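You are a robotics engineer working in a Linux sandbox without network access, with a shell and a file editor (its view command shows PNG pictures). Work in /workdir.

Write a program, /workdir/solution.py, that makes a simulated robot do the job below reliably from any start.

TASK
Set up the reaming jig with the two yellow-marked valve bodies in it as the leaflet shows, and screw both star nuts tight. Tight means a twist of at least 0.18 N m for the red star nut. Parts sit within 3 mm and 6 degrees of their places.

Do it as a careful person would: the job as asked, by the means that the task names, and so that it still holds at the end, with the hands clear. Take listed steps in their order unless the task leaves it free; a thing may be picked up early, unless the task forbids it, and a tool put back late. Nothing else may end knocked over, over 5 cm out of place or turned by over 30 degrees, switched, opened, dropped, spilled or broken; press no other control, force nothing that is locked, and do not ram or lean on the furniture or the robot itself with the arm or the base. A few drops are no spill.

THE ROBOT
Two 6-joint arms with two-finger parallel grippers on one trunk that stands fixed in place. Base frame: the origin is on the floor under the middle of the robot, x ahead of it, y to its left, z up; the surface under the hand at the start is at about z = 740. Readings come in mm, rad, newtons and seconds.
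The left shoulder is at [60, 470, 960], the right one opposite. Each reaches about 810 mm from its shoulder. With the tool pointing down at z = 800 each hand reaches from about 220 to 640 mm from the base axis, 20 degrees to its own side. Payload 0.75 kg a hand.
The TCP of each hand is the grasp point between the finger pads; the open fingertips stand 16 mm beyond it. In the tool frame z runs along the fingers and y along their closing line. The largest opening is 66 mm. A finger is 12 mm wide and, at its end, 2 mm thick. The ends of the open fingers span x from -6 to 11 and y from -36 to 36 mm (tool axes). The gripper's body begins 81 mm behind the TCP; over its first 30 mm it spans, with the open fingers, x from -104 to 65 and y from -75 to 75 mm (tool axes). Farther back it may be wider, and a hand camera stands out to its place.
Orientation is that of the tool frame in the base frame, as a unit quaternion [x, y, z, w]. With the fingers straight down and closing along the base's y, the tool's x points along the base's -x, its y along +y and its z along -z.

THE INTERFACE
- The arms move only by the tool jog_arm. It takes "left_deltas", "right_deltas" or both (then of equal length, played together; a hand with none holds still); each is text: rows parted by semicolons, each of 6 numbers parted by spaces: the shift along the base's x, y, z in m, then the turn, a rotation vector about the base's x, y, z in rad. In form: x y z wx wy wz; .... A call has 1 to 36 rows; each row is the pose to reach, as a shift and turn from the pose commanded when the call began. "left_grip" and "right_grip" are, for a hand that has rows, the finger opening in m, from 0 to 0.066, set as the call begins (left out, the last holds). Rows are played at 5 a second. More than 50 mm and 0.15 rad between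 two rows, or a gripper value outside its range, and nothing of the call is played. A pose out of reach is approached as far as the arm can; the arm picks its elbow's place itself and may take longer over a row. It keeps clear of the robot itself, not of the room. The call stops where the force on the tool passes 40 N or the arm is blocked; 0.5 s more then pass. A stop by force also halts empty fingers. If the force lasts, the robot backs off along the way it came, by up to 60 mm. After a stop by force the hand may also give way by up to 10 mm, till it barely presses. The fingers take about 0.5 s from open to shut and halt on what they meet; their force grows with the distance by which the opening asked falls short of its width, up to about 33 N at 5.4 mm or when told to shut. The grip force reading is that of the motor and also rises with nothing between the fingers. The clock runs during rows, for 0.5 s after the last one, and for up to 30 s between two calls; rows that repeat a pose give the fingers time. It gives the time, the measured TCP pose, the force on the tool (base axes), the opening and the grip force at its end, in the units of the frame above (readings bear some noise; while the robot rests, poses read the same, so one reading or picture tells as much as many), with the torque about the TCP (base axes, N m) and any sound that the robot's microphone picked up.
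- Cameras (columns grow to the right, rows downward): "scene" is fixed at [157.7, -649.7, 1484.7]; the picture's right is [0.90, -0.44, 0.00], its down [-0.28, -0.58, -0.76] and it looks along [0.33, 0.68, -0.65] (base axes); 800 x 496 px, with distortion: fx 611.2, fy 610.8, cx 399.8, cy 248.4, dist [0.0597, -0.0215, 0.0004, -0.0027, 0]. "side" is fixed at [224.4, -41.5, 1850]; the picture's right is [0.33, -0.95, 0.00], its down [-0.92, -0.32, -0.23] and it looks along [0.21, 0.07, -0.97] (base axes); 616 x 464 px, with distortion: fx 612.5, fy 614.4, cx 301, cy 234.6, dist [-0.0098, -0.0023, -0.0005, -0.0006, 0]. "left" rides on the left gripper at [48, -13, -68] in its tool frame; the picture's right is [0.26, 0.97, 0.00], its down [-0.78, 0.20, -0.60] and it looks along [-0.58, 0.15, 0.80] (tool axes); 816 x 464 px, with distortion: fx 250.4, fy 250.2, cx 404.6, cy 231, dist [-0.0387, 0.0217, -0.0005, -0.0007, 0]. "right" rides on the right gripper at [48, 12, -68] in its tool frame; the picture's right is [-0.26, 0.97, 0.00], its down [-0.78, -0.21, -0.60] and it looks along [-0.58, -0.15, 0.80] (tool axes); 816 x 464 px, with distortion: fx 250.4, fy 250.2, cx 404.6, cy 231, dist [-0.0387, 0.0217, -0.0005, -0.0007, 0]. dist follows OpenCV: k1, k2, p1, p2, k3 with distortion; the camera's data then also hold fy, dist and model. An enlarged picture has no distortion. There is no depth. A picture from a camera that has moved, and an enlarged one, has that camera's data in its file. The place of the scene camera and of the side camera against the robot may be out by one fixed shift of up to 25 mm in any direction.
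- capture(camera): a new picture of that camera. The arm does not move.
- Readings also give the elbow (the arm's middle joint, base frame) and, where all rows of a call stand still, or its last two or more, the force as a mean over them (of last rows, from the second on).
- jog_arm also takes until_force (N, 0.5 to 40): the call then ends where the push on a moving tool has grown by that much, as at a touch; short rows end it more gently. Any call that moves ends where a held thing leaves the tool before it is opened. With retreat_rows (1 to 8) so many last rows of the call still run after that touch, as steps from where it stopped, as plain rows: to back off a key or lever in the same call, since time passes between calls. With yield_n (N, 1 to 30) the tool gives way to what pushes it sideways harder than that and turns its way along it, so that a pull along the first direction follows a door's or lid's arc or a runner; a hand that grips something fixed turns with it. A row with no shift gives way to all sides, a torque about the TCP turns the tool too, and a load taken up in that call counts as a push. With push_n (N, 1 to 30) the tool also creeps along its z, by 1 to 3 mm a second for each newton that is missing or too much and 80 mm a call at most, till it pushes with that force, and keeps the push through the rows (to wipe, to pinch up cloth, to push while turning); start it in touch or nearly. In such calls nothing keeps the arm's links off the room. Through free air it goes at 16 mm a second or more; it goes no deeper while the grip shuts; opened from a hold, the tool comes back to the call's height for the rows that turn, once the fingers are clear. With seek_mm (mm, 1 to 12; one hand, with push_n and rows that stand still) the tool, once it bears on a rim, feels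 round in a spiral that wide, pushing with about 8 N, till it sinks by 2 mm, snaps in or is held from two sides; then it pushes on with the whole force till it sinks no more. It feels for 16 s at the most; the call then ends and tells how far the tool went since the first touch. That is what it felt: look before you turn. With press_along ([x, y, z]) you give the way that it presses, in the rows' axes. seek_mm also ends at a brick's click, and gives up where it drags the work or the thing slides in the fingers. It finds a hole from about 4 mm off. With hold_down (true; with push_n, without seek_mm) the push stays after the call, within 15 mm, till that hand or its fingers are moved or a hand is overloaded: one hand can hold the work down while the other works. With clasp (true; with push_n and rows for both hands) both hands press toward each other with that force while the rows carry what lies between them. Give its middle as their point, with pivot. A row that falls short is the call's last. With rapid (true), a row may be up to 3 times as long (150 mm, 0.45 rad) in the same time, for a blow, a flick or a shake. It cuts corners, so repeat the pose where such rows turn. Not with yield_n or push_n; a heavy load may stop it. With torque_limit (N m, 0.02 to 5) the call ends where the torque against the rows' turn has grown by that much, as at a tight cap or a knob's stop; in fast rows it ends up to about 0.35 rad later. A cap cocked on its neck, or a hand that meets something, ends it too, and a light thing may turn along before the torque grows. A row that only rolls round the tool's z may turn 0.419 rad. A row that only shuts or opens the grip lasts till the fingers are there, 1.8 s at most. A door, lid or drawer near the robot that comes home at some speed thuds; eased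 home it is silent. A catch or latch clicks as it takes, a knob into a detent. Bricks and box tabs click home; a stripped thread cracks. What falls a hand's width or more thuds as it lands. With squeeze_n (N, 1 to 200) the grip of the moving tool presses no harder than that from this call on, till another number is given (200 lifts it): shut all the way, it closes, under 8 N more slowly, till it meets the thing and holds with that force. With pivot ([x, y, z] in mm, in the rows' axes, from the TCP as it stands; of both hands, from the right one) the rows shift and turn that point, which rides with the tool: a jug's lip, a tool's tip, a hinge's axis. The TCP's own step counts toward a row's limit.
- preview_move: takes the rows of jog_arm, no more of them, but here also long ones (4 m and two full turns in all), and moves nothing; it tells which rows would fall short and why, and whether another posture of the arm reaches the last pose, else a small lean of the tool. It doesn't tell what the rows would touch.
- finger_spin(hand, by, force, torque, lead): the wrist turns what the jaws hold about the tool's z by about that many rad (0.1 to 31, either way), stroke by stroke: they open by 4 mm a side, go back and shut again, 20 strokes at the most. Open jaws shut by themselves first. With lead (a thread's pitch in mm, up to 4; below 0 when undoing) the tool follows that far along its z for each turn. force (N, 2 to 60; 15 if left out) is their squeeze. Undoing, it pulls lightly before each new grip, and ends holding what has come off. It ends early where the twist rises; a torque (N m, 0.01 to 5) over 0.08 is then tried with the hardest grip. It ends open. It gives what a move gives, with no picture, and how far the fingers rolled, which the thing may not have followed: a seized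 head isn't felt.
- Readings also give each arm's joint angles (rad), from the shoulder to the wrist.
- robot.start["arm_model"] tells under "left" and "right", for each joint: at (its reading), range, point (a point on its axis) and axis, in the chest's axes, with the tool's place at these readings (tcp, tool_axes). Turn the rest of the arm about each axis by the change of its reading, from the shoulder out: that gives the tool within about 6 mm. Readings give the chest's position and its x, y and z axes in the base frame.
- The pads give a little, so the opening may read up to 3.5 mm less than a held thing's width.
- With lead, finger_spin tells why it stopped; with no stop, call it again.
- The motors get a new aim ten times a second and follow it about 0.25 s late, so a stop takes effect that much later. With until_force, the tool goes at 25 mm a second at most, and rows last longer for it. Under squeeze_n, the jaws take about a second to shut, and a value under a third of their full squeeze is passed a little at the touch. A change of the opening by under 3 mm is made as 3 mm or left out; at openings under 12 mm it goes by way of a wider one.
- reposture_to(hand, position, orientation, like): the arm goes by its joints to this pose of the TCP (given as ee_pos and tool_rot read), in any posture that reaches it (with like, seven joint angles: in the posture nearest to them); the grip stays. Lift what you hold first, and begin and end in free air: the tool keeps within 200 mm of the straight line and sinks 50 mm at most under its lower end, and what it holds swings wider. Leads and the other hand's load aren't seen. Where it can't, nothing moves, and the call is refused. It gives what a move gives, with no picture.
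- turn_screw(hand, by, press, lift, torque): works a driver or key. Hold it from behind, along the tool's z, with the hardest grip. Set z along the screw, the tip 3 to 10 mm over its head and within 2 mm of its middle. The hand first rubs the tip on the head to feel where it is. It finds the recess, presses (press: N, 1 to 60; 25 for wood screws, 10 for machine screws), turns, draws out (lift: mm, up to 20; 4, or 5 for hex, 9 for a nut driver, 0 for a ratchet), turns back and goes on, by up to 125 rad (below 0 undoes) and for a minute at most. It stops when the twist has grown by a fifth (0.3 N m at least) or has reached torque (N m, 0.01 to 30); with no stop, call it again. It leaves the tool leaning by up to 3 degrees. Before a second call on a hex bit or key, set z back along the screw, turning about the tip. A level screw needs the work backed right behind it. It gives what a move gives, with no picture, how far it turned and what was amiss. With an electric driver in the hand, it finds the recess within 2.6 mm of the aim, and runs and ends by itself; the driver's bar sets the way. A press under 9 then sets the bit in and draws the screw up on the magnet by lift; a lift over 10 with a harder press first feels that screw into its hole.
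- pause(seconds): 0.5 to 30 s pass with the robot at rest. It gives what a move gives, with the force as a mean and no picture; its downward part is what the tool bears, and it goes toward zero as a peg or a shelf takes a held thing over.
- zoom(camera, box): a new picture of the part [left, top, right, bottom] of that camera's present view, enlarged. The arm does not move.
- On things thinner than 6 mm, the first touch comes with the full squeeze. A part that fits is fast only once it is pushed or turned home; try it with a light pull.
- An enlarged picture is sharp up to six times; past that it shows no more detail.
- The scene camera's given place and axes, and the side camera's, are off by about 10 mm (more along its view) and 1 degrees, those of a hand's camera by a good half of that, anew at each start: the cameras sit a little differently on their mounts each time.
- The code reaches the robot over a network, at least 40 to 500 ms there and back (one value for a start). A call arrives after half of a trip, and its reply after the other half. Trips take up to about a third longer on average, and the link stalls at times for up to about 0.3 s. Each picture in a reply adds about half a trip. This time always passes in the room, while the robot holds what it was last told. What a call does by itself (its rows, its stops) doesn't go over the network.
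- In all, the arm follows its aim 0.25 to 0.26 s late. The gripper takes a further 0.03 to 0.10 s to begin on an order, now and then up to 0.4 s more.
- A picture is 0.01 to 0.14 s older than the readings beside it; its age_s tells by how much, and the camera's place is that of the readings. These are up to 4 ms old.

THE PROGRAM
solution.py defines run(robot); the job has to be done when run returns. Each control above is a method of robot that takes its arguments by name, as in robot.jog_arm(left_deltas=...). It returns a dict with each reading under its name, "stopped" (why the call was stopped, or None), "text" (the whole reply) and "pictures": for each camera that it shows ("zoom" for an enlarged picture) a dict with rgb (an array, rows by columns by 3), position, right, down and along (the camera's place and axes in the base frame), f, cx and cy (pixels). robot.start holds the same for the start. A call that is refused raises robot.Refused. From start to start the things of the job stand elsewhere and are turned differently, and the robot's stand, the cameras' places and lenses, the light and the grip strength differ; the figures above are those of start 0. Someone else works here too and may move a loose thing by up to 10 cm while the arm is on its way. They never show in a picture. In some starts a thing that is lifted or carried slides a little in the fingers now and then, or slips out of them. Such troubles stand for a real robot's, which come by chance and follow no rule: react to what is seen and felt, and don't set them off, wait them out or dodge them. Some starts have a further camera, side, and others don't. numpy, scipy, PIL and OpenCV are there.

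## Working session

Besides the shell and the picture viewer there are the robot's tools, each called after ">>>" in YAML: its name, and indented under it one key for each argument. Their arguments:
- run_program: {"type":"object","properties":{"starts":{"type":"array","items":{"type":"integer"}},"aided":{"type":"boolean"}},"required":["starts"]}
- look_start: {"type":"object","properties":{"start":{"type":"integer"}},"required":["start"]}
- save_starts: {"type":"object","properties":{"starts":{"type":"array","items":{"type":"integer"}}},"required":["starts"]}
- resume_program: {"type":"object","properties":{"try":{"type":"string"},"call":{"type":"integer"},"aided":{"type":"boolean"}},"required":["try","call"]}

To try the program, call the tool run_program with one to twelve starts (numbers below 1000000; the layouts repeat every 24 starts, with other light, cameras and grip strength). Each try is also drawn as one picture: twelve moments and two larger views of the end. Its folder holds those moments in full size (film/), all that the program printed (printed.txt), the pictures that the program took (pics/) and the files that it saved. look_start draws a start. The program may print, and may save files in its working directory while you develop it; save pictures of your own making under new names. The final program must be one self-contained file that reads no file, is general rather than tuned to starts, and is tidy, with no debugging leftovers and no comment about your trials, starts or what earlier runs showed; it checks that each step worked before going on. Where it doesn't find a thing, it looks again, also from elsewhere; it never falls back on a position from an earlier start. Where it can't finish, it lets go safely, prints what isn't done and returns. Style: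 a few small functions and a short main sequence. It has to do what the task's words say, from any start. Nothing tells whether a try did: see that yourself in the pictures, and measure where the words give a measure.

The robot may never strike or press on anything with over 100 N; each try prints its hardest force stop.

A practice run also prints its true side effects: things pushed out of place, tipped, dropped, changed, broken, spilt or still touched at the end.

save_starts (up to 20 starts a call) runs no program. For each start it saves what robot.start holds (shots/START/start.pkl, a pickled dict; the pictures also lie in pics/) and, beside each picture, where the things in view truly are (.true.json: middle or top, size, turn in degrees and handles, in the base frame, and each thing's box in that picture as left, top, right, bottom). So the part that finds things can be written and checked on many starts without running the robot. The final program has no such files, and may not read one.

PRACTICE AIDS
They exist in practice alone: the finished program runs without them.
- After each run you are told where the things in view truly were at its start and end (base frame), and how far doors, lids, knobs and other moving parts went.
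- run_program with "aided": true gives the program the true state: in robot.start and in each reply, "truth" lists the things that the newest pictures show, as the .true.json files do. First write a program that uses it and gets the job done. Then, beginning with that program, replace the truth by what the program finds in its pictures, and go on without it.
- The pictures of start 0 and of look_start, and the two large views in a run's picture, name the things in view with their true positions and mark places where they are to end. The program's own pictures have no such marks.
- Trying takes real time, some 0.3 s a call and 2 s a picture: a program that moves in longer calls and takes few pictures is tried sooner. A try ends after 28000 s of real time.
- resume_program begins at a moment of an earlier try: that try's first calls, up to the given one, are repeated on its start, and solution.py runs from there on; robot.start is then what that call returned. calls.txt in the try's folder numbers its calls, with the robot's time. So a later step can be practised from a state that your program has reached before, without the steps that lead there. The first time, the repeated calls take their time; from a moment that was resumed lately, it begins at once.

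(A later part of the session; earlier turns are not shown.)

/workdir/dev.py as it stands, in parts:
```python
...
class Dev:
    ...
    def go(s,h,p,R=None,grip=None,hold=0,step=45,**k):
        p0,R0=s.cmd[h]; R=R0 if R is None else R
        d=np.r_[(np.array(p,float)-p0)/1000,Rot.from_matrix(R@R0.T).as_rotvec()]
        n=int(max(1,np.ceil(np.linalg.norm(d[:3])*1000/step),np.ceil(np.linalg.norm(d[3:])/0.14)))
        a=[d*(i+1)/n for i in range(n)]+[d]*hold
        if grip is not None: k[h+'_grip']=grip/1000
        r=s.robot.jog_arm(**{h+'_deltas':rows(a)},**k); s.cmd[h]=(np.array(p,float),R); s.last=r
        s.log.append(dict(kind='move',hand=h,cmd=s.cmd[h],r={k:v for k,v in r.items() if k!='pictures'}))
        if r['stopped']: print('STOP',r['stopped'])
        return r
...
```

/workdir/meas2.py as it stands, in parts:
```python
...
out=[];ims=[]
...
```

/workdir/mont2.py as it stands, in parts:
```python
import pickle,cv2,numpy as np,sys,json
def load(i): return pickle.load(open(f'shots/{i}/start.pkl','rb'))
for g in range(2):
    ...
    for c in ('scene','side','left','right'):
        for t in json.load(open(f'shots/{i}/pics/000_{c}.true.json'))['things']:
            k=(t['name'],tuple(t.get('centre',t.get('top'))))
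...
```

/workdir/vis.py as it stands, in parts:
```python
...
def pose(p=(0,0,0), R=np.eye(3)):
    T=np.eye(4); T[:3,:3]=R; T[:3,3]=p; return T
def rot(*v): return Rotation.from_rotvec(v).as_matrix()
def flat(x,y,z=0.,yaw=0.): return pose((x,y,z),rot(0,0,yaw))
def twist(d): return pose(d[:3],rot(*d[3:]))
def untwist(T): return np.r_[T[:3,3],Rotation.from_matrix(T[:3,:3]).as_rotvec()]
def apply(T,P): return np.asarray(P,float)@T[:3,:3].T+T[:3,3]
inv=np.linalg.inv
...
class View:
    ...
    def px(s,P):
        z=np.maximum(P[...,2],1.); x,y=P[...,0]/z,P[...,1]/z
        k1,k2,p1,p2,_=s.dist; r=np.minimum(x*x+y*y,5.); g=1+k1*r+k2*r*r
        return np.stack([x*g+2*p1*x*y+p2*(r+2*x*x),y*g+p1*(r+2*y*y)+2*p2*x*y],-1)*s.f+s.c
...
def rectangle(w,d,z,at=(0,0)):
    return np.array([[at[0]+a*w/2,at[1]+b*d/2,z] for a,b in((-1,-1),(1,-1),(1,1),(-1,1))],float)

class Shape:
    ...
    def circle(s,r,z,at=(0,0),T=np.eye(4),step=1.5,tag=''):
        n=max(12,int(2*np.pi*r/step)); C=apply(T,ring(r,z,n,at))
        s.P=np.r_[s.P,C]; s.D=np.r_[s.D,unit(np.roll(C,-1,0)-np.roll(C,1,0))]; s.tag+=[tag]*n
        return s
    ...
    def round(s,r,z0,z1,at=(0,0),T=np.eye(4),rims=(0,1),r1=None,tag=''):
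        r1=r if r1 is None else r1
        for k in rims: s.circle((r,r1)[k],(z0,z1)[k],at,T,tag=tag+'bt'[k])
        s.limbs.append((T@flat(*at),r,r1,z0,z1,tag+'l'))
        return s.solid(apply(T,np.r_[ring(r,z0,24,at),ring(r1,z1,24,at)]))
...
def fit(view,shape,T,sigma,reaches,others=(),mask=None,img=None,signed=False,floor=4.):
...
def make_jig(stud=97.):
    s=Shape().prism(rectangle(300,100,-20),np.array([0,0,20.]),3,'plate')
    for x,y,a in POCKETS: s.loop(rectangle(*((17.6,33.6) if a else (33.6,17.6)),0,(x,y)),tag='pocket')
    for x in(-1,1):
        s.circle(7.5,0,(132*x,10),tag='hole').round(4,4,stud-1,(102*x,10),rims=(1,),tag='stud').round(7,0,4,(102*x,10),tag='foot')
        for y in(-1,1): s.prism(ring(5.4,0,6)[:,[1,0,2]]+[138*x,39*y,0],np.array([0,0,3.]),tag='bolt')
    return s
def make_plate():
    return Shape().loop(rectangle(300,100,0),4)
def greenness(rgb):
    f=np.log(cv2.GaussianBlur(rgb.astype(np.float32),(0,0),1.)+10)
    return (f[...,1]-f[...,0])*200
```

View /workdir/view/a.png

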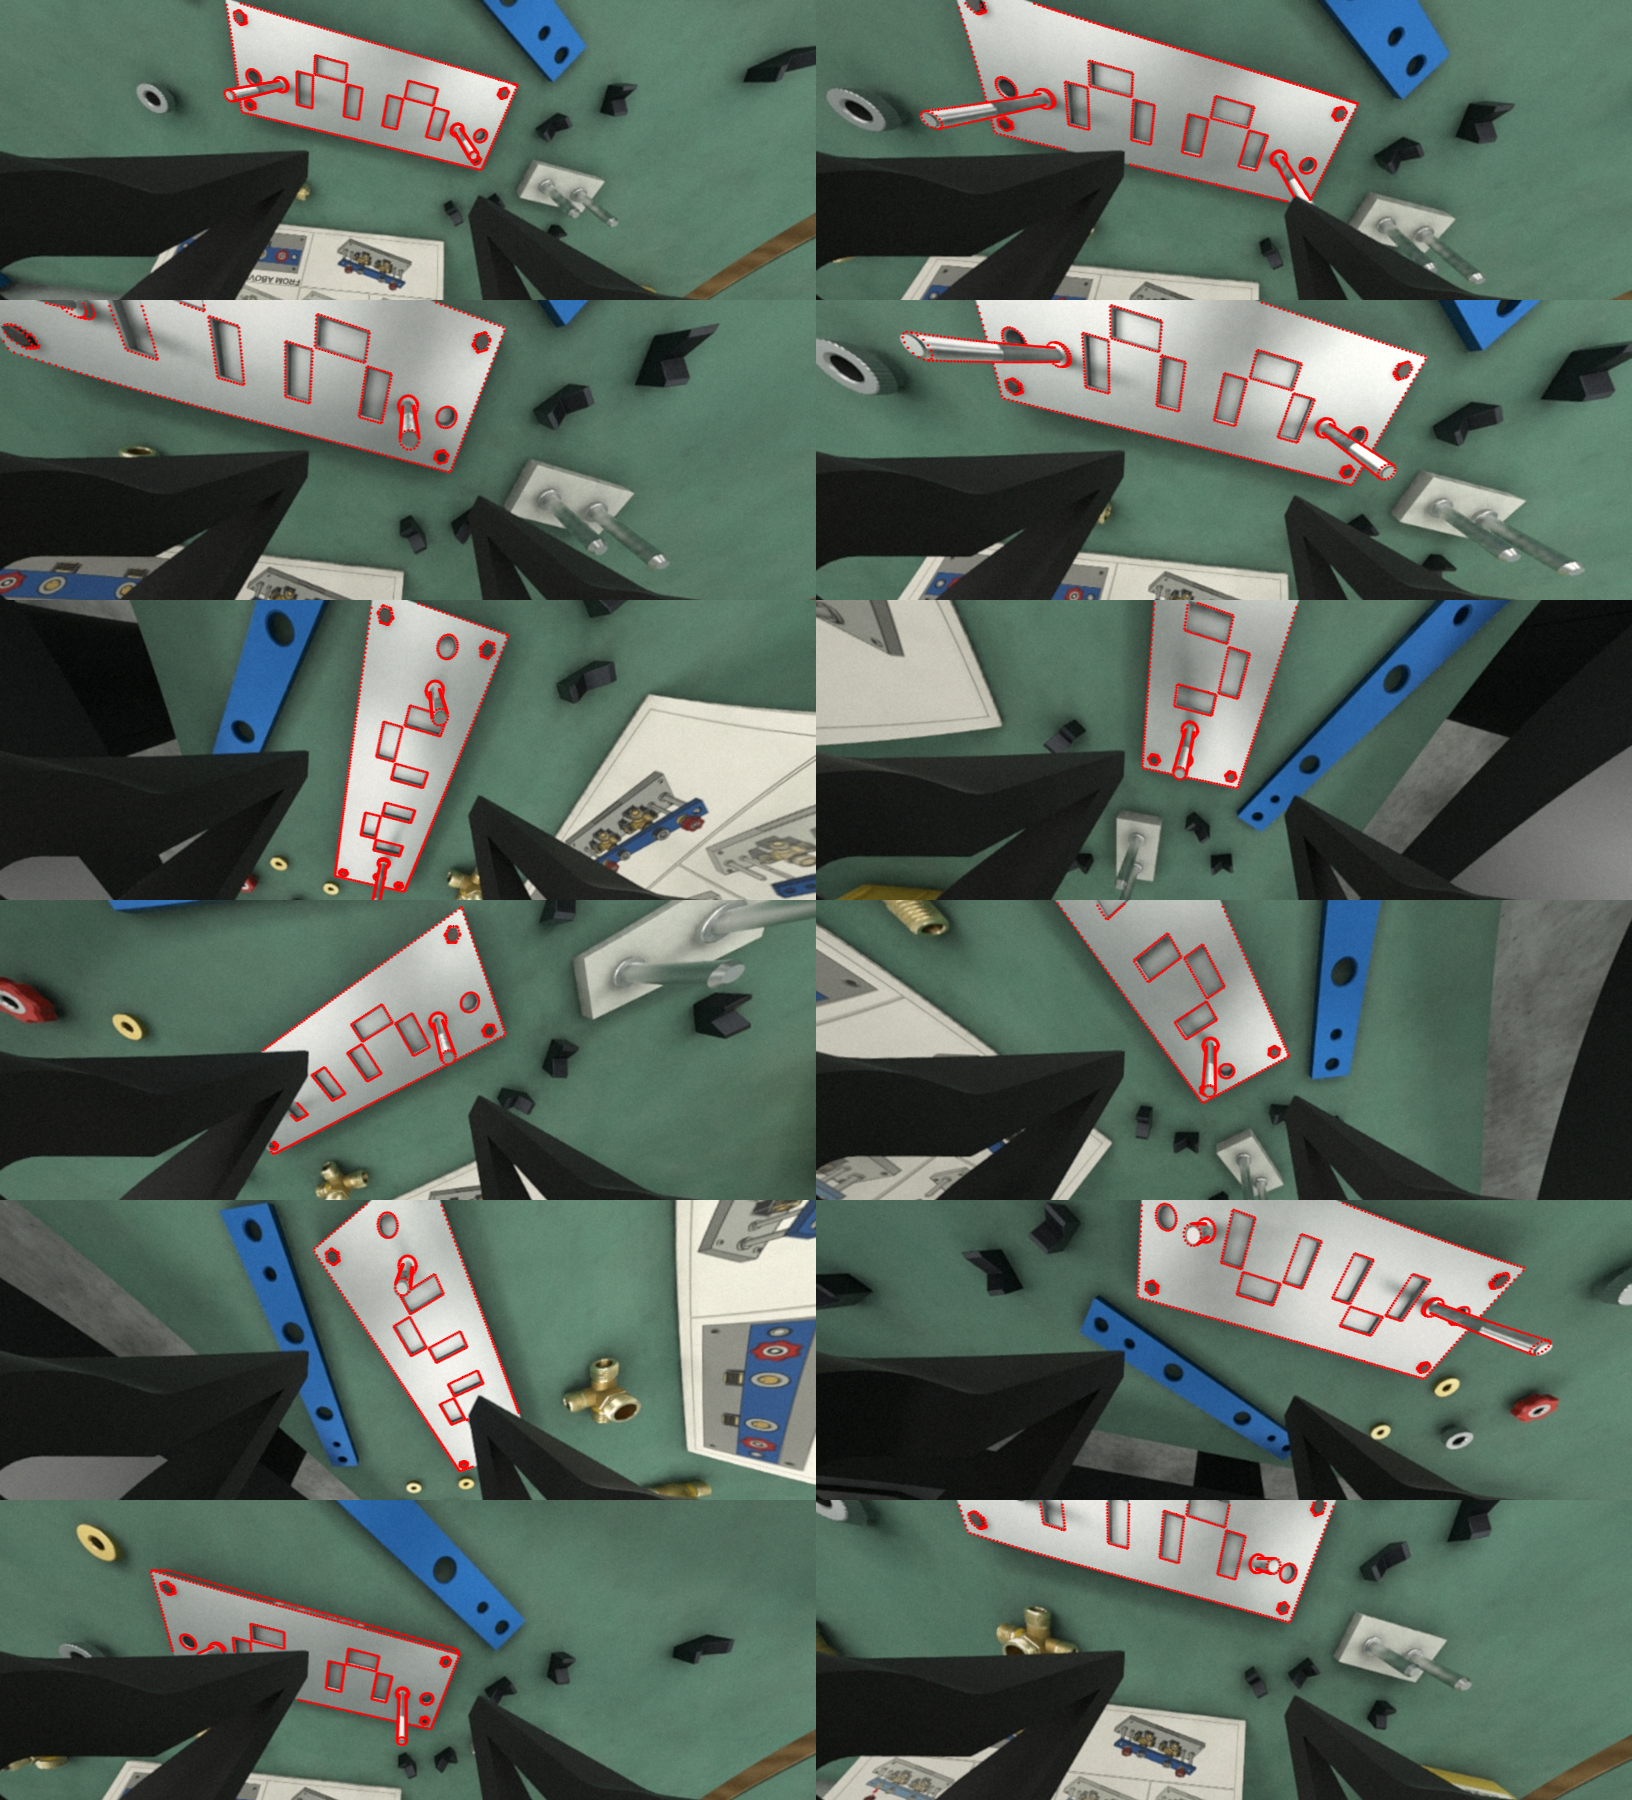

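```bash
cd /workdir; cat > layouts.py <<'E'
import pickle,json
from vis import *
from scipy.optimize import least_squares
jig=make_jig(); plate=make_plate()
OUT={}
def ortho(v,Tc,z,res=2.,x0=150,x1=1000,y0=-700,y1=750):
    X,Y=np.meshgrid(np.arange(x0,x1,res),np.arange(y0,y1,res),indexing='ij')
    uv=v.px(apply(inv(Tc),np.stack([X,Y,np.full(X.shape,z)],-1)))
    return cv2.remap(v.rgb,uv.astype(np.float32),None,cv2.INTER_LINEAR)
ims=[]
for i in range(24):
    S=pickle.load(open(f'shots/{i}/start.pkl','rb')); things={}
    for c in('scene','side','left','right'):
        for t in json.load(open(f'shots/{i}/pics/000_{c}.true.json'))['things']: things[(t['name'],tuple(t['centre']))]=t
    best=None; cams={}
    for c in('scene','side'):
        v=View(S['pictures'][c]); tr=[t for t in json.load(open(f'shots/{i}/pics/000_{c}.true.json'))['things'] if 'box' in t and t['size'][0]<40 and t['size'][2]<40]
        P=np.array([t['centre'] for t in tr]); U=np.array([[(t['box'][0]+t['box'][2]-1)/2,(t['box'][1]+t['box'][3]-1)/2] for t in tr])
        r=least_squares(lambda d:np.r_[(v.px(apply(inv(v.told@twist(d)),P))-U).ravel(),d[:3]/15,d[3:]/.015],np.zeros(6),loss='cauchy',x_scale=[10]*3+[.01]*3)
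        Tc=v.told@twist(r.x); cams[c]=Tc
        o=ortho(v,Tc,760); g=greenness(o); m=((g<np.median(g[50:300,100:600])-35)&(o.mean(2)>70)).astype(np.float32)
        for yaw in range(-110,-69,3):
            k=np.zeros((201,201),np.float32)
            for w,d,val in((330,130,-.7),(300,100,1)):
                C=apply(flat(0,0,0,np.radians(yaw)),rectangle(w,d,0))[:,[1,0]]/2+100; cv2.fillConvexPoly(k,C.round().astype(np.int32),val)
            sc=cv2.filter2D(m,-1,k)[100:240,230:500]; a,b=np.unravel_index(sc.argmax(),sc.shape)
            if best is None or sc.max()>best[0]: best=(sc.max(),c,v,Tc,flat(150+2*(a+100),-700+2*(b+230),760,np.radians(yaw)))
    _,c,v,Tc,TJ=best
    T,sc,H,info=fit(v,jig,inv(Tc)@TJ,[10,10,.1,.001,.001,.1],[8,4,2]); TJ=Tc@T
    yaw=np.arctan2(TJ[1,0],TJ[0,0]); TJ=flat(TJ[0,3],TJ[1,3],760,yaw)
    OUT[i]=dict(jig=TJ,things=list(things.values()),cams=cams)
    d=lambda p:'%d/%d'%(np.hypot(p[0]-60,p[1]-470),np.hypot(p[0]-60,p[1]+470))
    print(i,c,'%.2f'%sc,TJ[:2,3].round(),round(np.degrees(yaw)),'|',' '.join(d(apply(TJ,[x,10,0])) for x in(-132,-102,-77,-50,0,50,77,102,132)))
    o=ortho(View(S['pictures'][c]),Tc,740,res=3)[::-1,::-1,::-1].copy()
    for y in(470,-470):
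        for r in(600,700): cv2.circle(o,(int((750-y)/3),int((1000-60)/3)),int(r/3),(0,255,255) if r==600 else (0,120,255),1)
    cv2.putText(o,str(i),(5,20),0,.7,(0,0,255),2); ims.append(o)
pickle.dump(OUT,open('layouts.pkl','wb'))
cv2.imwrite('view/a.png',np.vstack([np.hstack(ims[j:j+4]) for j in range(0,24,4)]))
E
time python3 layouts.py
```

```text
0 scene 0.76 [460.  48.] -90 | 501/768 519/743 535/722 553/700 587/660 624/622 645/602 664/584 688/563
1 scene 0.81 [459. 101.] -90 | 473/813 488/787 502/766 518/743 550/702 585/662 605/641 623/622 646/599
2 scene 0.86 [510.  48.] -90 | 543/796 559/771 574/751 591/730 623/692 658/656 678/637 696/619 719/600
3 scene 0.84 [461.   0.] -90 | 531/728 551/704 568/684 587/662 624/624 662/587 683/568 704/552 728/532
4 side 0.84 [511. -49.] -90 | 601/719 621/696 638/678 657/658 694/623 732/591 753/574 773/560 797/543
5 scene 0.84 [510. -52.] -90 | 602/716 622/694 639/675 658/656 695/621 733/589 755/572 775/558 799/541
6 side 0.82 [511.  50.] -90 | 543/798 559/774 574/754 590/733 623/694 657/658 677/639 695/622 718/602
7 side 0.93 [ 510. -150.] -90 | 670/644 692/624 711/607 731/590 771/560 812/533 834/520 855/509 881/497
8 scene 0.94 [559. 101.] -90 | 561/868 575/844 587/824 601/803 628/765 659/728 676/709 693/692 714/672
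9 scene 0.94 [461.  -1.] -90 | 532/727 552/703 569/683 588/661 625/623 663/586 685/567 705/550 730/531
10 scene 0.85 [459.  -1.] -90 | 531/727 551/702 568/682 587/661 623/622 662/585 683/566 703/549 728/530
11 scene 0.84 [459.  -1.] -90 | 531/727 551/702 568/682 587/660 624/622 662/585 684/566 704/549 728/529
12 scene 0.90 [461. -49.] -90 | 564/688 585/665 603/645 623/624 661/588 701/553 723/535 744/519 769/502
13 scene 0.88 [510.  -0.] -90 | 570/757 588/733 604/714 622/693 657/657 694/622 714/604 733/588 757/570
14 scene 0.92 [561. 148.] -90 | 544/907 555/882 565/862 578/841 603/802 631/764 647/744 663/726 683/705
15 side 0.40 [509. -21.] -90 | 583/740 602/717 618/698 637/677 672/642 709/608 730/590 750/575 774/557
16 scene 0.87 [460. 101.] -90 | 473/813 489/787 503/766 519/743 551/702 585/662 605/641 624/622 646/600
17 side 0.93 [460. 101.] -90 | 473/813 489/787 503/766 519/744 551/702 586/663 606/642 624/623 647/600
18 scene 0.78 [511. 148.] -90 | 497/879 510/854 521/833 535/811 562/770 592/731 609/710 626/691 647/670
19 side 0.89 [461.   1.] -90 | 531/729 550/704 567/684 586/663 623/624 662/588 683/569 703/552 728/532
20 scene 0.86 [509. 151.] -90 | 496/882 508/856 519/835 532/813 559/772 589/732 606/711 622/692 643/670
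21 scene 0.92 [510. -53.] -90 | 603/716 623/694 640/675 659/655 696/621 734/588 755/572 775/557 800/541
22 scene 0.89 [510.  49.] -90 | 543/796 559/772 574/752 590/731 623/693 658/656 677/637 696/620 719/600
23 scene 0.86 [510.  48.] -90 | 543/796 560/771 574/751 591/730 624/692 658/655 678/636 697/619 719/600
real	0m21.151s
user	0m20.284s
sys	0m0.914s
```

View /workdir/view/a.png

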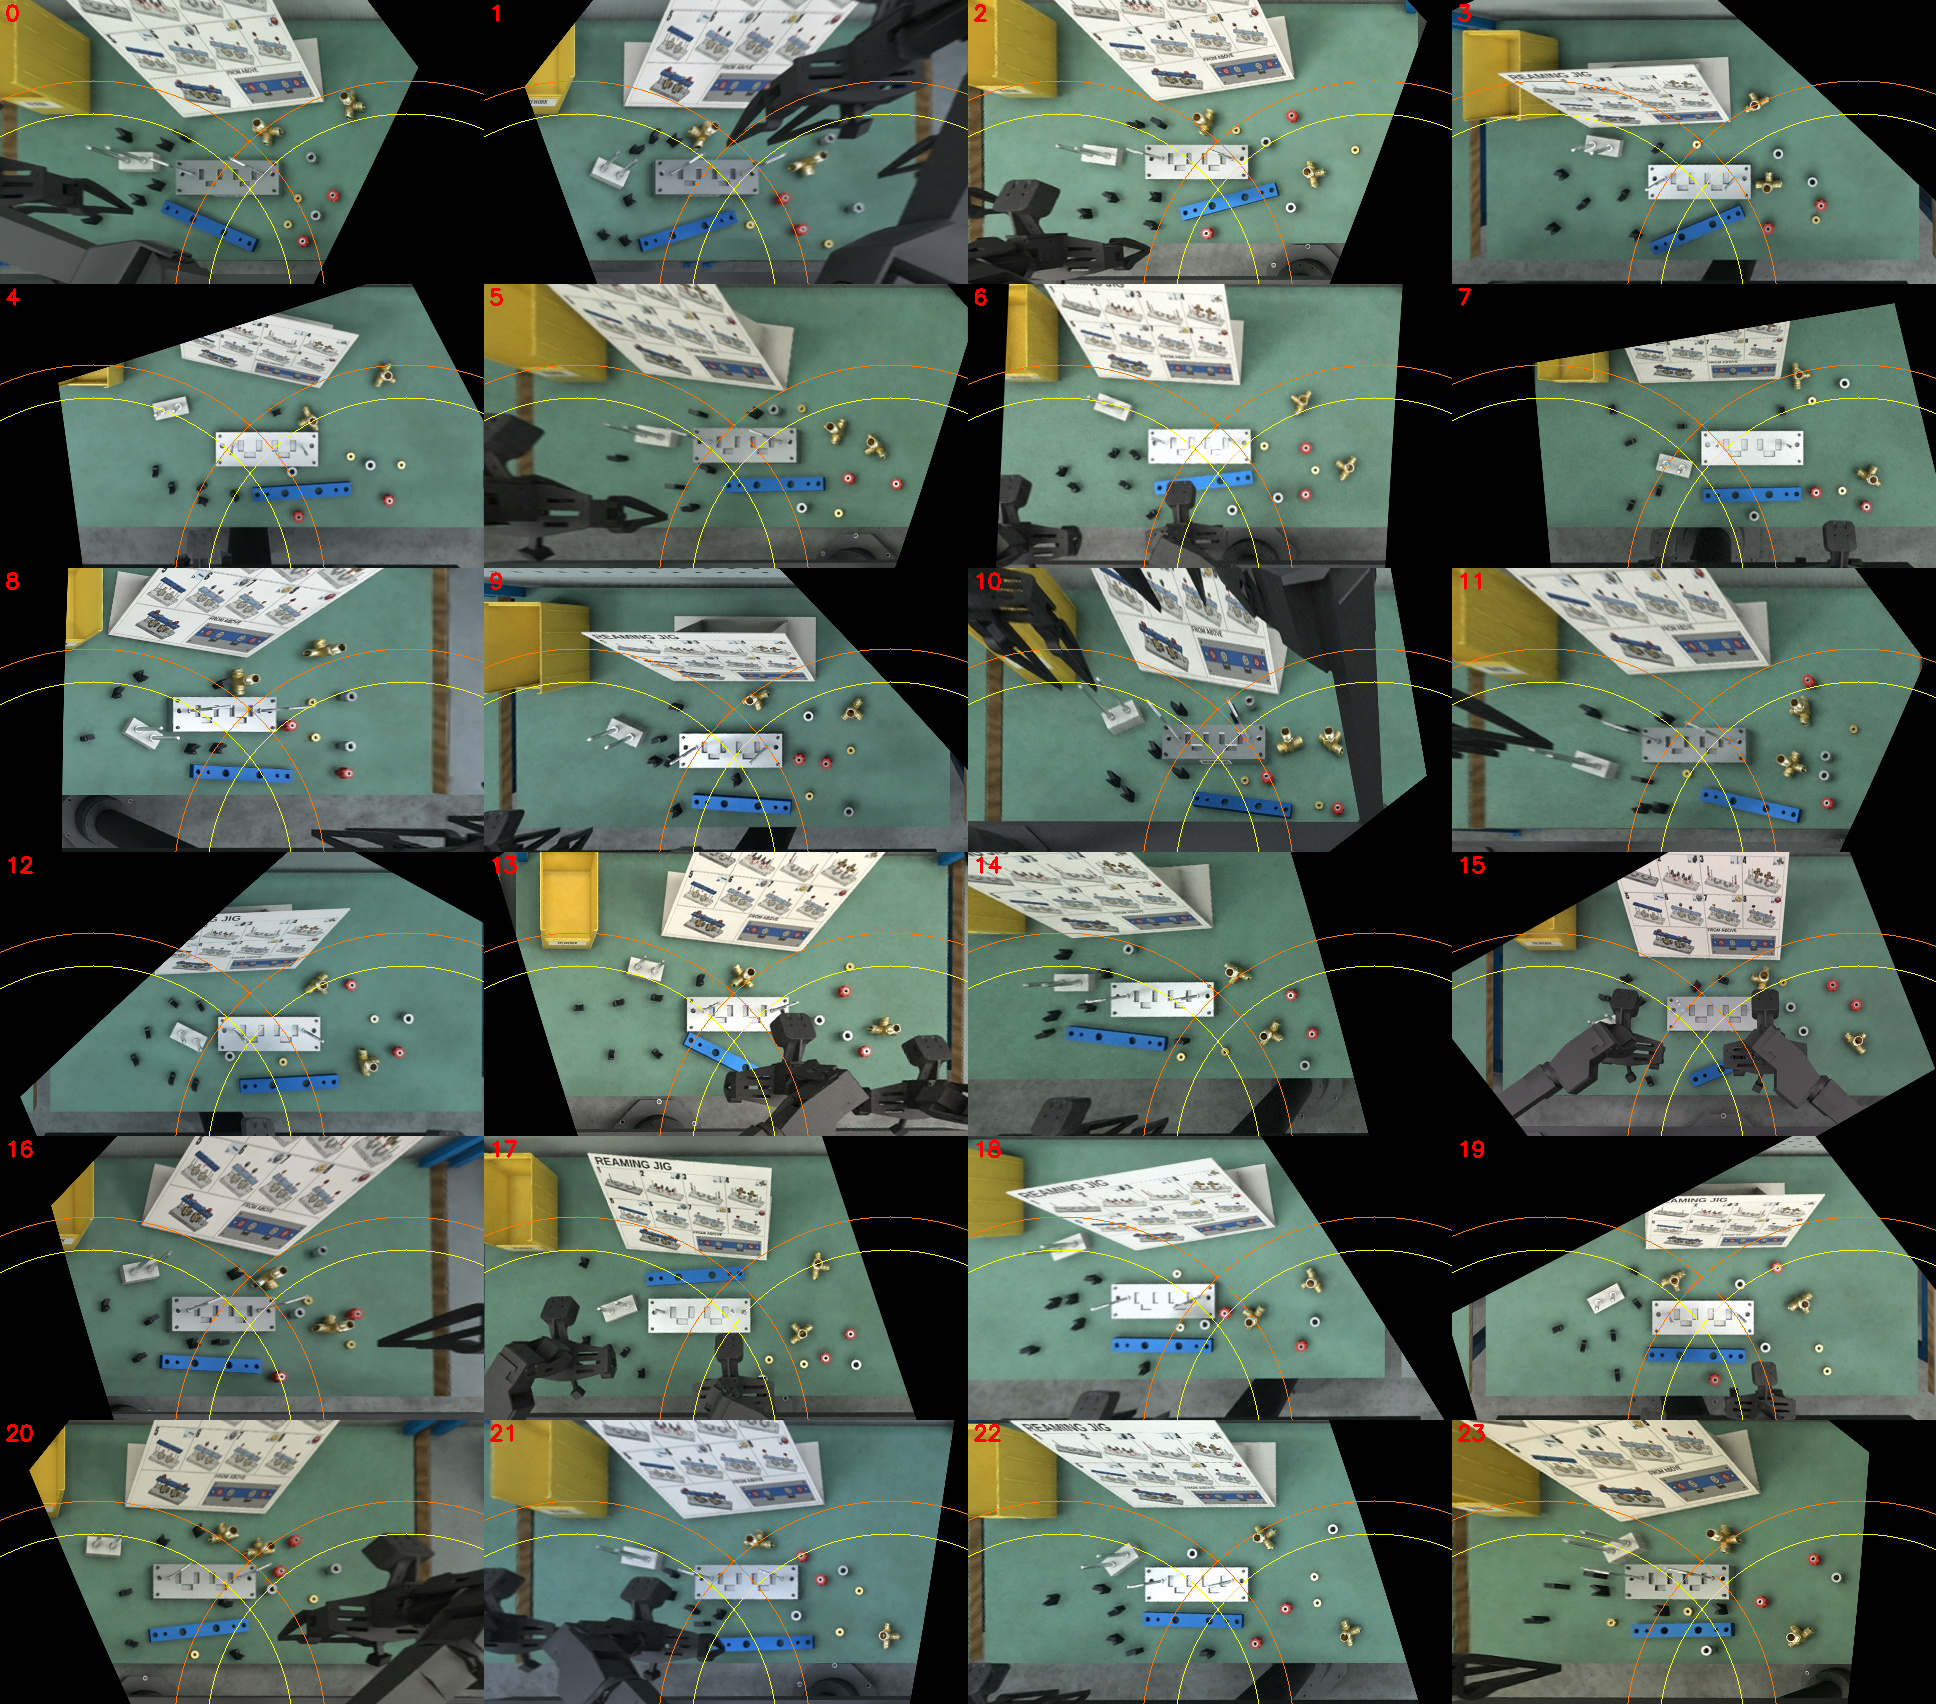

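```bash
cd /workdir; cat > kin.py <<'E'
from vis import *
from scipy.optimize import least_squares
SIDE={'left':1,'right':-1}
def fk(h,q,frames=False,g=(300.,60.,300.,200.,60.,470.,960.)):
    s=SIDE[h]
    T=pose((g[4],s*g[5],g[6]),rot(0,0,-s*q[0])); F=[T]
    T=T@pose(R=rot(0,q[1],0)); F.append(T)
    T=T@pose((g[1],0,g[0]),rot(0,q[2]-np.pi/2,0)); F.append(T)
    T=T@pose((g[2],0,0),rot(-s*q[3],0,0)); F.append(T)
    T=T@pose(R=rot(0,q[4],0)); F.append(T)
    T=T@pose((g[3],0,0),rot(-s*q[5],0,0)); F.append(T)
    T=T@pose(R=rot(0,np.pi/2,0))
    return (T,F) if frames else T
def joints(r,h): return np.delete(r[h+'_joint angles'],2)
def read(r,h): return pose(r[h+'_ee_pos'],Rotation.from_quat(r[h+'_tool_rot']).as_matrix())
if __name__=='__main__':
    import pickle
    np.set_printoptions(precision=3,suppress=True,linewidth=180)
    L=pickle.load(open('runs/005_start0/log.pkl','rb'))
    for h in SIDE:
        R=[l['r'] for l in L['log'] if l['kind']=='move' and l['hand']==h]
        for r in R[:3]+R[12:13]: print(joints(r,h),untwist(inv(read(r,h))@fk(h,joints(r,h))),r[h+'_elbow'],fk(h,joints(r,h),True)[1][2][:3,3])
        m=L['start']['arm_model'][h]; P=np.array(m['point']); print(np.linalg.norm(np.diff(np.r_[P,[m['tcp']]],axis=0),axis=1))
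E
python3 kin.py
```

```text
[-0.152 -0.548  2.091  0.007  1.592 -0.152] [-0.075  0.511 -0.279 -0.     0.     0.   ] [-43.9, 453.9, 1246.8] [ -43.869  454.089 1247.329]
[ 0.771  0.942  0.25  -0.005  1.953  0.766] [ 0.011 -0.162  0.628  0.     0.001  0.001] [258.9, 276.0, 1088.1] [ 259.322  276.337 1087.927]
[ 0.771  0.805  0.799 -0.005  1.566  0.768] [-0.107 -0.557  0.778  0.001  0.001 -0.001] [244.8, 290.9, 1125.1] [ 244.924  290.326 1124.684]
[ 0.737  0.578  1.185  0.017  1.41  -0.492] [-0.633  0.256  0.575 -0.     0.002  0.001] [217.9, 326.0, 1178.9] [ 218.582  326.071 1178.486]
[ 48.      0.    305.871 200.     99.953 104.713  95.01 ]
[-0.075 -0.552  2.093  0.014  1.604 -0.073] [ 0.076 -0.07   0.134  0.002  0.002 -0.002] [-46.1, -462.1, 1247.1] [ -45.93  -462.04  1246.907]
[0.855 0.911 0.262 0.01  1.967 0.857] [ 0.309  0.453  0.3   -0.001 -0.    -0.002] [240.1, -264.1, 1096.9] [ 239.681 -263.389 1096.48 ]
[0.855 0.785 0.792 0.009 1.59  0.859] [-0.061  0.441 -0.326 -0.001 -0.001 -0.002] [227.0, -278.0, 1130.0] [ 227.002 -277.969 1129.807]
[ 0.874  0.574  1.121  0.023  1.487 -0.349] [ 0.021 -0.166  0.504 -0.     0.001  0.   ] [197.0, -307.0, 1180.0] [ 196.877 -306.433 1179.341]
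[ 48.1     0.    305.881 200.01   99.972 104.713  95.011]
```

```bash
cd /workdir; python3 meas2.py 005_start24 | cut -c1-120 | head -30; cat > meas3.py <<'E'
from kin import *
import pickle,sys
np.set_printoptions(precision=2,suppress=True,linewidth=180)
def refine(r,h):
    q0=joints(r,h)
    f=lambda q:np.r_[(q-q0)/.0003,(fk(h,q)[:3,3]-r[h+'_ee_pos'])/.04,(fk(h,q,True)[1][2][:3,3]-r[h+'_elbow'])/.06]
    return least_squares(f,q0).x
for run in('005_start0','005_start24'):
    C=pickle.load(open(f'runs/{run}/cal.pkl','rb'))
    for h in SIDE:
        D=[c for c in C if c['cam']==h and c['sc']>.7]
        Q=[refine(c['r'],h) for c in D]
        M=[untwist(inv(fk(h,q))@c['told']) for c,q in zip(D,Q)]
        M0=twist(np.median(M,0)); print(run,h,np.median(M,0),np.std(M,0)*[1,1,1,57,57,57])
        def res(x,raw=False):
            TJ=flat(460+x[12],49+x[13],760,-np.pi/2); out=[]
            for c,q in zip(D,Q):
                Tc=fk(h,q+x[:6])@M0@twist(x[6:12])
                e=untwist(inv(Tc)@TJ@inv(c['T'])); out.append(e*[1,1,1,57.3,57.3,57.3] if raw else e/[.5,.5,.5,.003,.003,.003])
            if raw: return np.array(out)
            return np.r_[np.ravel(out),x[:6]/.03,x[6:9]/6,x[9:12]/.03,x[12:]/1]
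        x=least_squares(res,np.zeros(14),loss='soft_l1').x
        print('dq',np.degrees(x[:6]),'mount',x[6:9],np.degrees(x[9:12]),x[12:]); print(np.c_[res(x,True),Q])
E
python3 meas3.py
```

```text
left [ 462.   86. 1000.] sc 0.90 1245 rms 0.46 [ 4.9 -2.3 -5. ] [ 1.36 -2.21  1.07] [0.07 0.04 0.17 0.08 0.08 0.03]
left [461.  88. 916.] sc 0.82 1190 rms 0.49 [ 3.9 -2.5 -5.3] [ 1.43 -1.81  0.41] [0.05 0.03 0.1  0.05 0.05 0.02]
left [491. 149. 887.] sc 0.88 833 rms 0.45 [ 3.4 -1.3 -4.6] [ 1.69 -1.68  0.04] [0.04 0.03 0.09 0.1  0.05 0.02]
left [490.  67. 898.] sc 0.84 1024 rms 0.51 [ 4.3 -0.4 -4.4] [ 1.71 -2.07  0.79] [0.06 0.03 0.09 0.04 0.05 0.02]
left [459. 126. 917.] sc 0.78 1119 rms 0.51 [ 5.1 -3.8 -3.6] [-1.53 -2.2  -0.18] [0.06 0.05 0.15 0.07 0.06 0.03]
left [460. 128. 927.] sc 0.92 553 rms 0.41 [ 1.5 -3.2 -4.8] [1.06 1.01 2.3 ] [0.08 0.11 0.31 0.09 0.15 0.07]
left [460. 126. 920.] sc 0.86 734 rms 0.40 [ 5.3 -1.6 -3.8] [ 0.38 -2.65 -0.61] [0.06 0.06 0.2  0.16 0.08 0.04]
left [459. 128. 920.] sc 0.90 597 rms 0.45 [ 2.4 -1.4 -5.2] [ 2.11 -0.33  1.23] [0.06 0.09 0.24 0.11 0.14 0.06]
left [460. 128. 930.] sc 0.84 798 rms 0.45 [ 3.2 -4.8 -2.7] [-2.36 -0.73  1.04] [0.06 0.07 0.19 0.1  0.07 0.04]
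left [430. 128. 927.] sc 0.77 1047 rms 0.56 [ 2.9 -6.2 -3.4] [-2.2   0.49  1.85] [0.05 0.04 0.14 0.05 0.06 0.02]
left [392. 126. 952.] sc 0.72 1166 rms 0.49 [ 2.6 -3.  -5.8] [ 1.48 -1.4   0.18] [0.07 0.09 0.18 0.1  0.07 0.05]
left [518. 127. 958.] sc 0.91 735 rms 0.42 [ 2.9 -0.1 -4.6] [ 1.63 -2.02  1.03] [0.06 0.04 0.16 0.08 0.08 0.03]
left [427. 127. 918.] sc 0.70 1224 rms 0.48 [ 2.4 -2.1 -5.6] [ 1.56 -1.37  0.17] [0.06 0.05 0.13 0.07 0.06 0.03]
right [ 421.  -54. 1013.] sc 0.80 1248 rms 0.39 [ 5.8 -1.3 -4.9] [-0.89  0.08 -0.13] [0.08 0.07 0.23 0.09 0.09 0.04]
right [421. -54. 928.] sc 0.75 1194 rms 0.39 [ 5.1 -1.8 -4.7] [-0.89  0.01  0.01] [0.06 0.05 0.13 0.06 0.05 0.03]
right [436. -24. 926.] sc 0.75 1195 rms 0.39 [ 5.8 -1.  -4.4] [-0.84  0.04 -0.1 ] [0.05 0.05 0.12 0.06 0.06 0.03]
right [ 435. -146.  917.] sc 0.76 779 rms 0.42 [ 5.3 -0.5 -5.8] [-0.84 -0.28 -0.04] [0.11 0.07 0.19 0.12 0.09 0.04]
right [405. -86. 956.] sc 0.89 409 rms 0.36 [ 4.8  1.1 -2.5] [-0.15 -0.39 -0.26] [0.09 0.25 0.46 0.13 0.08 0.12]
right [404. -84. 958.] sc 0.88 1279 rms 0.49 [ 5.4  1.9 -7. ] [-0.92  0.02  0.14] [0.12 0.09 0.26 0.12 0.09 0.04]
right [406. -84. 953.] sc 0.78 735 rms 0.40 [ 0.2  5.  -5.2] [0.09 0.92 0.62] [0.09 0.18 0.35 0.24 0.15 0.09]
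right [405. -85. 949.] sc 0.78 586 rms 0.34 [ 3.3 -0.4 -3. ] [-0.36  0.12  0.02] [0.06 0.15 0.27 0.16 0.1  0.08]
right [405. -84. 957.] sc 0.89 741 rms 0.39 [10.  -4.6 -4.4] [-1.95 -1.03 -0.94] [0.11 0.1  0.27 0.09 0.12 0.05]
right [376. -85. 957.] sc 0.90 678 rms 0.34 [ 7.7 -0.1 -3.8] [-1.01 -0.87 -0.7 ] [0.11 0.04 0.25 0.1  0.09 0.03]
right [337. -84. 978.] sc 0.80 930 rms 0.37 [ 3.8 -2.3 -3.5] [-0.83  0.25  0.11] [0.11 0.16 0.29 0.17 0.1  0.06]
right [470. -84. 986.] sc 0.92 991 rms 0.37 [ 4.9 -0.8 -4.2] [-0.85  0.22 -0.08] [0.07 0.05 0.18 0.07 0.07 0.02]
right [380. -85. 945.] sc 0.78 1116 rms 0.41 [ 4.7 -2.4 -4.6] [-0.96  0.05  0.11] [0.08 0.09 0.19 0.08 0.07 0.04]
005_start0 left [ 47.77 -12.18 -67.87  -0.54  -0.42   1.26] [0.43 0.47 0.19 0.06 0.05 0.05]
dq [-0.77 -0.13  0.11  2.26 -0.03 -0.78] mount [ 4.96  4.57 -2.36] [ 0.   -0.3   0.34] [0.42 0.01]
[[ 1.03  0.07 -0.26 -0.01 -0.16 -0.11  0.77  0.94  0.25 -0.01  1.95  0.77]
 [ 1.49 -1.01  0.23 -0.15 -0.24 -0.06  0.77  0.8   0.8  -0.    1.57  0.77]
 [ 0.22 -0.65 -0.29 -0.13  0.01 -0.03  0.64  0.74  1.01 -0.01  1.42  0.65]
 [ 0.11  0.46  0.12  0.15 -0.06 -0.07  0.76  1.11  0.25 -0.01  1.78  0.75]
 [ 0.43 -0.37 -0.1  -0.05 -0.04 -0.02  0.7   0.67  1.02  0.02  1.48 -0.87]
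 [-0.48 -0.46  0.19 -0.09  0.11  0.06  0.71  0.66  1.03 -0.02  1.49  2.28]
 [-0.27 -1.08 -0.48 -0.26  0.   -0.01  0.71  0.66  1.05  0.01  1.46 -0.08]
 [ 0.46 -1.11 -0.11 -0.16 -0.06 -0.09  0.71  0.65  1.04 -0.01  1.47  1.49]
 [-1.67  0.55  0.08  0.09  0.19  0.12  0.7   0.66  1.    0.01  1.51 -1.65]
 [ 0.67  0.39 -0.26  0.01 -0.14 -0.01  0.74  0.57  1.16  0.    1.45 -2.4 ]
 [-1.38  2.5   0.47  0.56  0.28  0.21  0.8   0.44  1.3  -0.    1.42  0.81]
 [-0.65  1.23  0.44  0.29  0.06  0.06  0.64  1.02  0.24 -0.    1.89  0.64]
 [-0.47  0.57 -0.01  0.13  0.08  0.02  0.75  0.57  1.2  -0.    1.4   0.74]]
005_start0 right [ 47.05  12.64 -67.6   -0.45  -0.58   1.76] [0.47 0.37 0.2  0.05 0.05 0.05]
dq [ 0.08 -0.54  0.89  0.36 -0.66  0.43] mount [3.76 7.35 3.71] [0.21 0.71 0.82] [-1.8   0.43]
[[ 3.06  0.23 -1.55 -0.01 -0.37 -0.18  0.85  0.91  0.26  0.01  1.97  0.86]
 [-0.53 -2.54  0.25 -0.37  0.19  0.1   0.85  0.78  0.79  0.01  1.59  0.86]
 [ 0.14 -1.55 -0.04 -0.11 -0.05 -0.09  0.87  1.08  0.25  0.01  1.81  0.87]
 [ 1.52  2.6   0.19  0.6  -0.36 -0.09  0.71  0.57  1.23  0.01  1.37  0.72]
 [-1.95 -0.12  1.19  0.35  0.29  0.12  0.85  0.62  1.01 -0.02  1.53  2.42]
 [ 0.06  4.14 -2.39  0.4   0.1   0.2   0.84  0.63  0.99  0.02  1.55 -0.73]
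 [-5.23 13.41 -0.02  2.42  0.96  1.01  0.84  0.63  1.    0.02  1.53  0.05]
 [ 6.42  5.08  0.59  1.29 -1.16 -0.76  0.84  0.63  1.02 -0.01  1.51  1.62]
 [-0.12  0.91 -1.04 -0.12 -0.05  0.02  0.84  0.65  0.95  0.01  1.58 -1.51]
 [ 0.33 -0.11 -0.58 -0.11 -0.35 -0.23  0.89  0.57  1.1  -0.01  1.52 -2.25]
 [-0.15 -1.84  0.49 -0.23  0.32  0.08  0.95  0.45  1.22  0.01  1.48  0.95]
 [ 0.05 -0.94 -0.1  -0.09 -0.1  -0.14  0.76  0.94  0.32  0.01  1.88  0.76]
 [-0.53 -2.06  0.57 -0.32  0.33  0.16  0.9   0.54  1.18  0.01  1.44  0.89]]
005_start24 left [ 47.98 -12.24 -67.88  -0.54  -0.42   1.26] [0.39 0.4  0.15 0.05 0.03 0.08]
dq [-0.74 -0.28  0.06  2.29  0.22 -1.21] mount [ 2.38 -4.82 -2.35] [-0.23 -0.43  0.8 ] [-0.29  0.  ]
[[ 0.29 -1.1  -0.19 -0.21 -0.01 -0.05  0.76  0.93  0.27 -0.    1.94  0.76]
 [ 0.53 -1.3  -0.46 -0.29 -0.1  -0.03  0.76  0.81  0.78 -0.    1.58  0.76]
 [ 0.39  0.21  0.13  0.16 -0.01 -0.04  0.64  0.74  1.01 -0.    1.42  0.65]
 [ 0.06  0.37 -0.07  0.03 -0.12 -0.02  0.75  1.12  0.24 -0.    1.78  0.75]
 [ 0.79  0.55 -0.16  0.05 -0.06 -0.02  0.71  0.69  1.    0.02  1.49 -0.86]
 [-0.42 -0.46  0.5  -0.08  0.1   0.06  0.71  0.67  1.   -0.02  1.5   2.28]
 [ 1.44  1.12  0.25  0.25 -0.26 -0.29  0.71  0.67  1.03  0.01  1.46 -0.08]
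 [ 0.09  0.19  0.1   0.06  0.   -0.08  0.71  0.67  1.03 -0.01  1.47  1.5 ]
 [-0.61  0.52  0.59  0.16  0.06  0.37  0.7   0.67  0.99  0.01  1.51 -1.65]
 [-0.22 -0.46 -0.04 -0.01  0.03  0.08  0.74  0.59  1.15  0.01  1.45 -2.39]
 [-0.22 -0.71 -0.47 -0.2   0.   -0.12  0.81  0.45  1.29 -0.01  1.41  0.81]
 [-1.5   0.87  0.24  0.13  0.27  0.15  0.64  1.02  0.23 -0.    1.89  0.65]
 [-0.55 -0.38 -0.38 -0.16  0.1   0.08  0.75  0.58  1.2  -0.    1.39  0.75]]
005_start24 right [ 47.17  12.91 -67.63  -0.45  -0.58   1.76] [0.38 0.37 0.35 0.06 0.03 0.03]
dq [-0.   -0.4   0.73  0.29 -0.8   0.13] mount [ 5.53 -1.18 -4.46] [-0.86 -0.25 -0.39] [-0.04  0.15]
[[ 0.47  0.35 -0.87 -0.1   0.02 -0.05  0.86  0.91  0.26  0.    1.97  0.86]
 [ 0.32 -0.57 -0.08 -0.05 -0.09 -0.04  0.85  0.79  0.78  0.    1.59  0.86]
 [ 0.39 -0.23  0.26  0.01 -0.14 -0.12  0.87  1.07  0.25  0.    1.82  0.87]
 [ 1.16  1.26 -0.96  0.02 -0.32 -0.14  0.71  0.55  1.25  0.    1.36  0.72]
 [-0.28  0.34  0.89  0.19 -0.02  0.09  0.85  0.6   1.02 -0.02  1.53  2.42]
 [-1.45  4.5  -1.81  0.48  0.38  0.37  0.83  0.61  1.    0.02  1.54 -0.73]
 [-5.09  7.67 -0.1   1.3   0.94  0.68  0.83  0.61  1.02  0.02  1.53  0.04]
 [-0.93 -0.25  0.74 -0.    0.25  0.05  0.84  0.61  1.04 -0.01  1.51  1.63]
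 [ 2.27 -2.77 -0.24 -0.66 -0.41 -0.52  0.83  0.63  0.98  0.02  1.57 -1.52]
 [-0.2   0.38 -0.41 -0.04 -0.06 -0.12  0.88  0.55  1.12  0.    1.52 -2.25]
 [-0.04 -0.65  0.86 -0.13  0.17  0.09  0.95  0.43  1.24  0.    1.49  0.94]
 [-0.44 -0.3   1.09  0.07  0.01 -0.03  0.75  0.97  0.24  0.    1.93  0.75]
 [ 0.55 -0.62  0.08 -0.16 -0.04  0.03  0.88  0.55  1.16  0.    1.45  0.87]]
```

```bash
cd /workdir; cat >> kin.py <<'E'
def ik(h,T):
    s=SIDE[h]; W=T[:3,3]-200*T[:3,2]-[60,470*s,960]
    r=np.hypot(W[0],W[1]); d=np.hypot(r,W[2]); U=np.hypot(60,300)
    c=(d*d-U*U-300**2)/(2*U*300)
    if c>1: return None
    b=np.arccos(c); a1=np.arctan2(W[2],r)+np.arctan2(300*np.sin(b),U+300*c)
    q=np.array([-s*np.arctan2(W[1],W[0]),np.arctan2(300,60)-a1,b+np.arctan2(60,300),0,0,0])
    M=(rot(0,0,-s*q[0])@rot(0,q[1]+q[2]-np.pi/2,0)).T@T[:3,:3]@rot(0,-np.pi/2,0)
    q[3:]=-s*np.arctan2(M[1,0],-M[2,0]),np.arccos(M[0,0]),-s*np.arctan2(M[0,1],M[0,2])
    return q
def refine(r,h):
    q0=joints(r,h)
    def f(q):
        T,F=fk(h,q,True); return np.r_[(q-q0)/.0003,(T[:3,3]-r[h+'_ee_pos'])/.04,(F[2][:3,3]-r[h+'_elbow'])/.06]
    return least_squares(f,q0,method='lm').x
DOWN=np.diag([-1.,1,-1])
def tool(p,yaw=0,lean=0,az=None):
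    R=rot(0,0,np.radians(yaw))@DOWN
    az=np.radians(yaw if az is None else az)
    return pose(p,rot(*(np.radians(lean)*np.array([np.sin(az),-np.cos(az),0])))@R)
def azim(h,p): return np.degrees(np.arctan2(p[1]-470*SIDE[h],p[0]-60))
E
cat > dev.py <<'E'
import time, pickle
from kin import *
def rows(a): return '; '.join(' '.join(f'{v:.6f}' for v in r) for r in a)
class Dev:
    def __init__(s,robot):
        s.robot=robot; s.log=[]; s.last=robot.start
        s.aim={h:refine(s.last,h) for h in SIDE}
    def note(s,r,**k):
        s.last=r; s.log.append(dict(r={a:b for a,b in r.items() if a!='pictures'},**k))
        if r['stopped']: print('STOP',r['stopped'])
        return r
    def sync(s,h,q):
        T=fk(h,q); t=s.last['t']
        r=s.robot.reposture_to(hand=h,position=T[:3,3].tolist(),orientation=Rotation.from_matrix(T[:3,:3]).as_quat().tolist(),like=np.insert(q,2,0).tolist())
        s.aim[h]=q; s.note(r,kind='sync',hand=h,aim=q); print('sync',r['t']-t,np.round(refine(r,h)-q,4))
    def play(s,h,Q,grip=None,tag='',**k):
        T0=fk(h,s.aim[h]); a=[]
        for q in Q:
            T=fk(h,q); a.append(np.r_[(T[:3,3]-T0[:3,3])/1000,Rotation.from_matrix(T[:3,:3]@T0[:3,:3].T).as_rotvec()])
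        if grip is not None: k[h+'_grip']=grip/1000
        r=s.robot.jog_arm(**{h+'_deltas':rows(a)},**k); s.aim[h]=Q[-1]
        return s.note(r,kind='move',hand=h,aim=Q[-1],n=len(Q),tag=tag)
    def goq(s,h,q,hold=0,**k):
        q0=s.aim[h]; n=1
        while True:
            Q=[q0+(q-q0)*i/n for i in range(n+1)]; T=[fk(h,x) for x in Q]
            D=np.array([untwist(inv(a)@b) for a,b in zip(T,T[1:])])
            if np.linalg.norm(D[:,:3],axis=1).max()<45 and np.linalg.norm(D[:,3:],axis=1).max()<.14: break
            n+=1
        Q=Q[1:]+[q]*hold
        for i in range(0,len(Q),36): r=s.play(h,Q[i:i+36],**k)
        return r
    def go(s,h,T,**k):
        q=ik(h,T)
        if q is None or q[2]<.35 or abs(q[5])>3: print('unreachable',h,T[:3,3],q); return None
        return s.goq(h,q,**k)
    def pic(s,cam,box=None,tag=''):
        r=s.robot.capture(camera=cam) if box is None else s.robot.zoom(camera=cam,box=box)
        p=list(r['pictures'].values())[0]
        s.log.append(dict(kind='pic',cam=cam,box=box,tag=tag,pic=p,truth=r.get('truth'),r={k:v for k,v in s.last.items() if k!='pictures'}))
        return p
    def save(s): pickle.dump(dict(start=s.robot.start,log=s.log),open('log.pkl','wb'))
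def box_at(pic,P,w):
    v=View(pic); u,y=v.px(apply(inv(v.told),P)); H,W=v.h,v.w; h=w*H/W
    u=np.clip(u,w/2,W-w/2); y=np.clip(y,h/2,H-h/2)
    return [int(u-w/2),int(y-h/2),int(u+w/2),int(y+h/2)]
E
cat > solution.py <<'E'
import sys; sys.path.insert(0,'/workdir')
from dev import *
def run(robot):
    d=Dev(robot); rng=np.random.default_rng(1); t0=time.time()
    park={h:ik(h,tool([300,480*SIDE[h],1000])) for h in SIDE}
    for h in SIDE: d.sync(h,park[h])
    for h in SIDE:
        s=SIDE[h]
        for T in (tool([450,90*s,900],-40*s),tool([500,0,930],-47*s,30),tool([380,330*s,900],60*s)):
            d.go(h,T); q0=d.aim[h].copy()
            for i in range(24):
                dq=rng.choice([-1,1],6)*rng.choice([.004,.008,.015,.03],6)*[.6,.8,1.2,1.5,1.5,1.5]
                q=d.aim[h]+dq; q=np.where(np.abs(q-q0)>.07,d.aim[h]-dq,q)
                n=rng.choice([1,2,4]); a=d.aim[h]
                d.play(h,[a+(q-a)*(k+1)/n for k in range(n)],tag='id')
                if i%6==5: d.play(h,[q]*3,tag='hold')
        d.goq(h,park[h]); print('id',time.time()-t0)
    for h in SIDE:
        s=SIDE[h]
        for p,yaw,lean in(([400,60,1000],0,-15),([440,100,960],0,0),([440,100,930],0,0),([470,60,930],0,20),([470,60,930],180,20),([470,60,930],130,20),([470,60,930],-130,20),([470,0,930],180,40),([470,0,930],0,35),([470,60,930],60,25),([470,60,930],-60,25),([450,110,930],50,0),([400,200,930],0,20),([330,60,930],40*s,0,),([350,150,1020],0,0)):
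            p=[p[0],p[1]*s if h=='left' else 40-p[1]*1.0-(0 if lean else 40),p[2]]; az=azim(h,p)
            if yaw==180: yaw=163
            if d.go(h,tool(p,az+yaw,lean,az),hold=1): d.pic(h,tag='calib')
        d.goq(h,park[h]); print('cal',time.time()-t0)
    d.save()
E
python3 -c "
from kin import *
for h in SIDE:
    q=np.array([.5,.4,1.,.3,1.2,-2]); print(ik(h,fk(h,q)))
print(tool([0,0,0],0,20).round(2))"
```

```text
[ 0.5  0.4  1.   0.3  1.2 -2. ]
[ 0.5  0.4  1.   0.3  1.2 -2. ]
[[-0.94  0.    0.34  0.  ]
 [ 0.    1.    0.    0.  ]
 [-0.34  0.   -0.94  0.  ]
 [ 0.    0.    0.    1.  ]]
```

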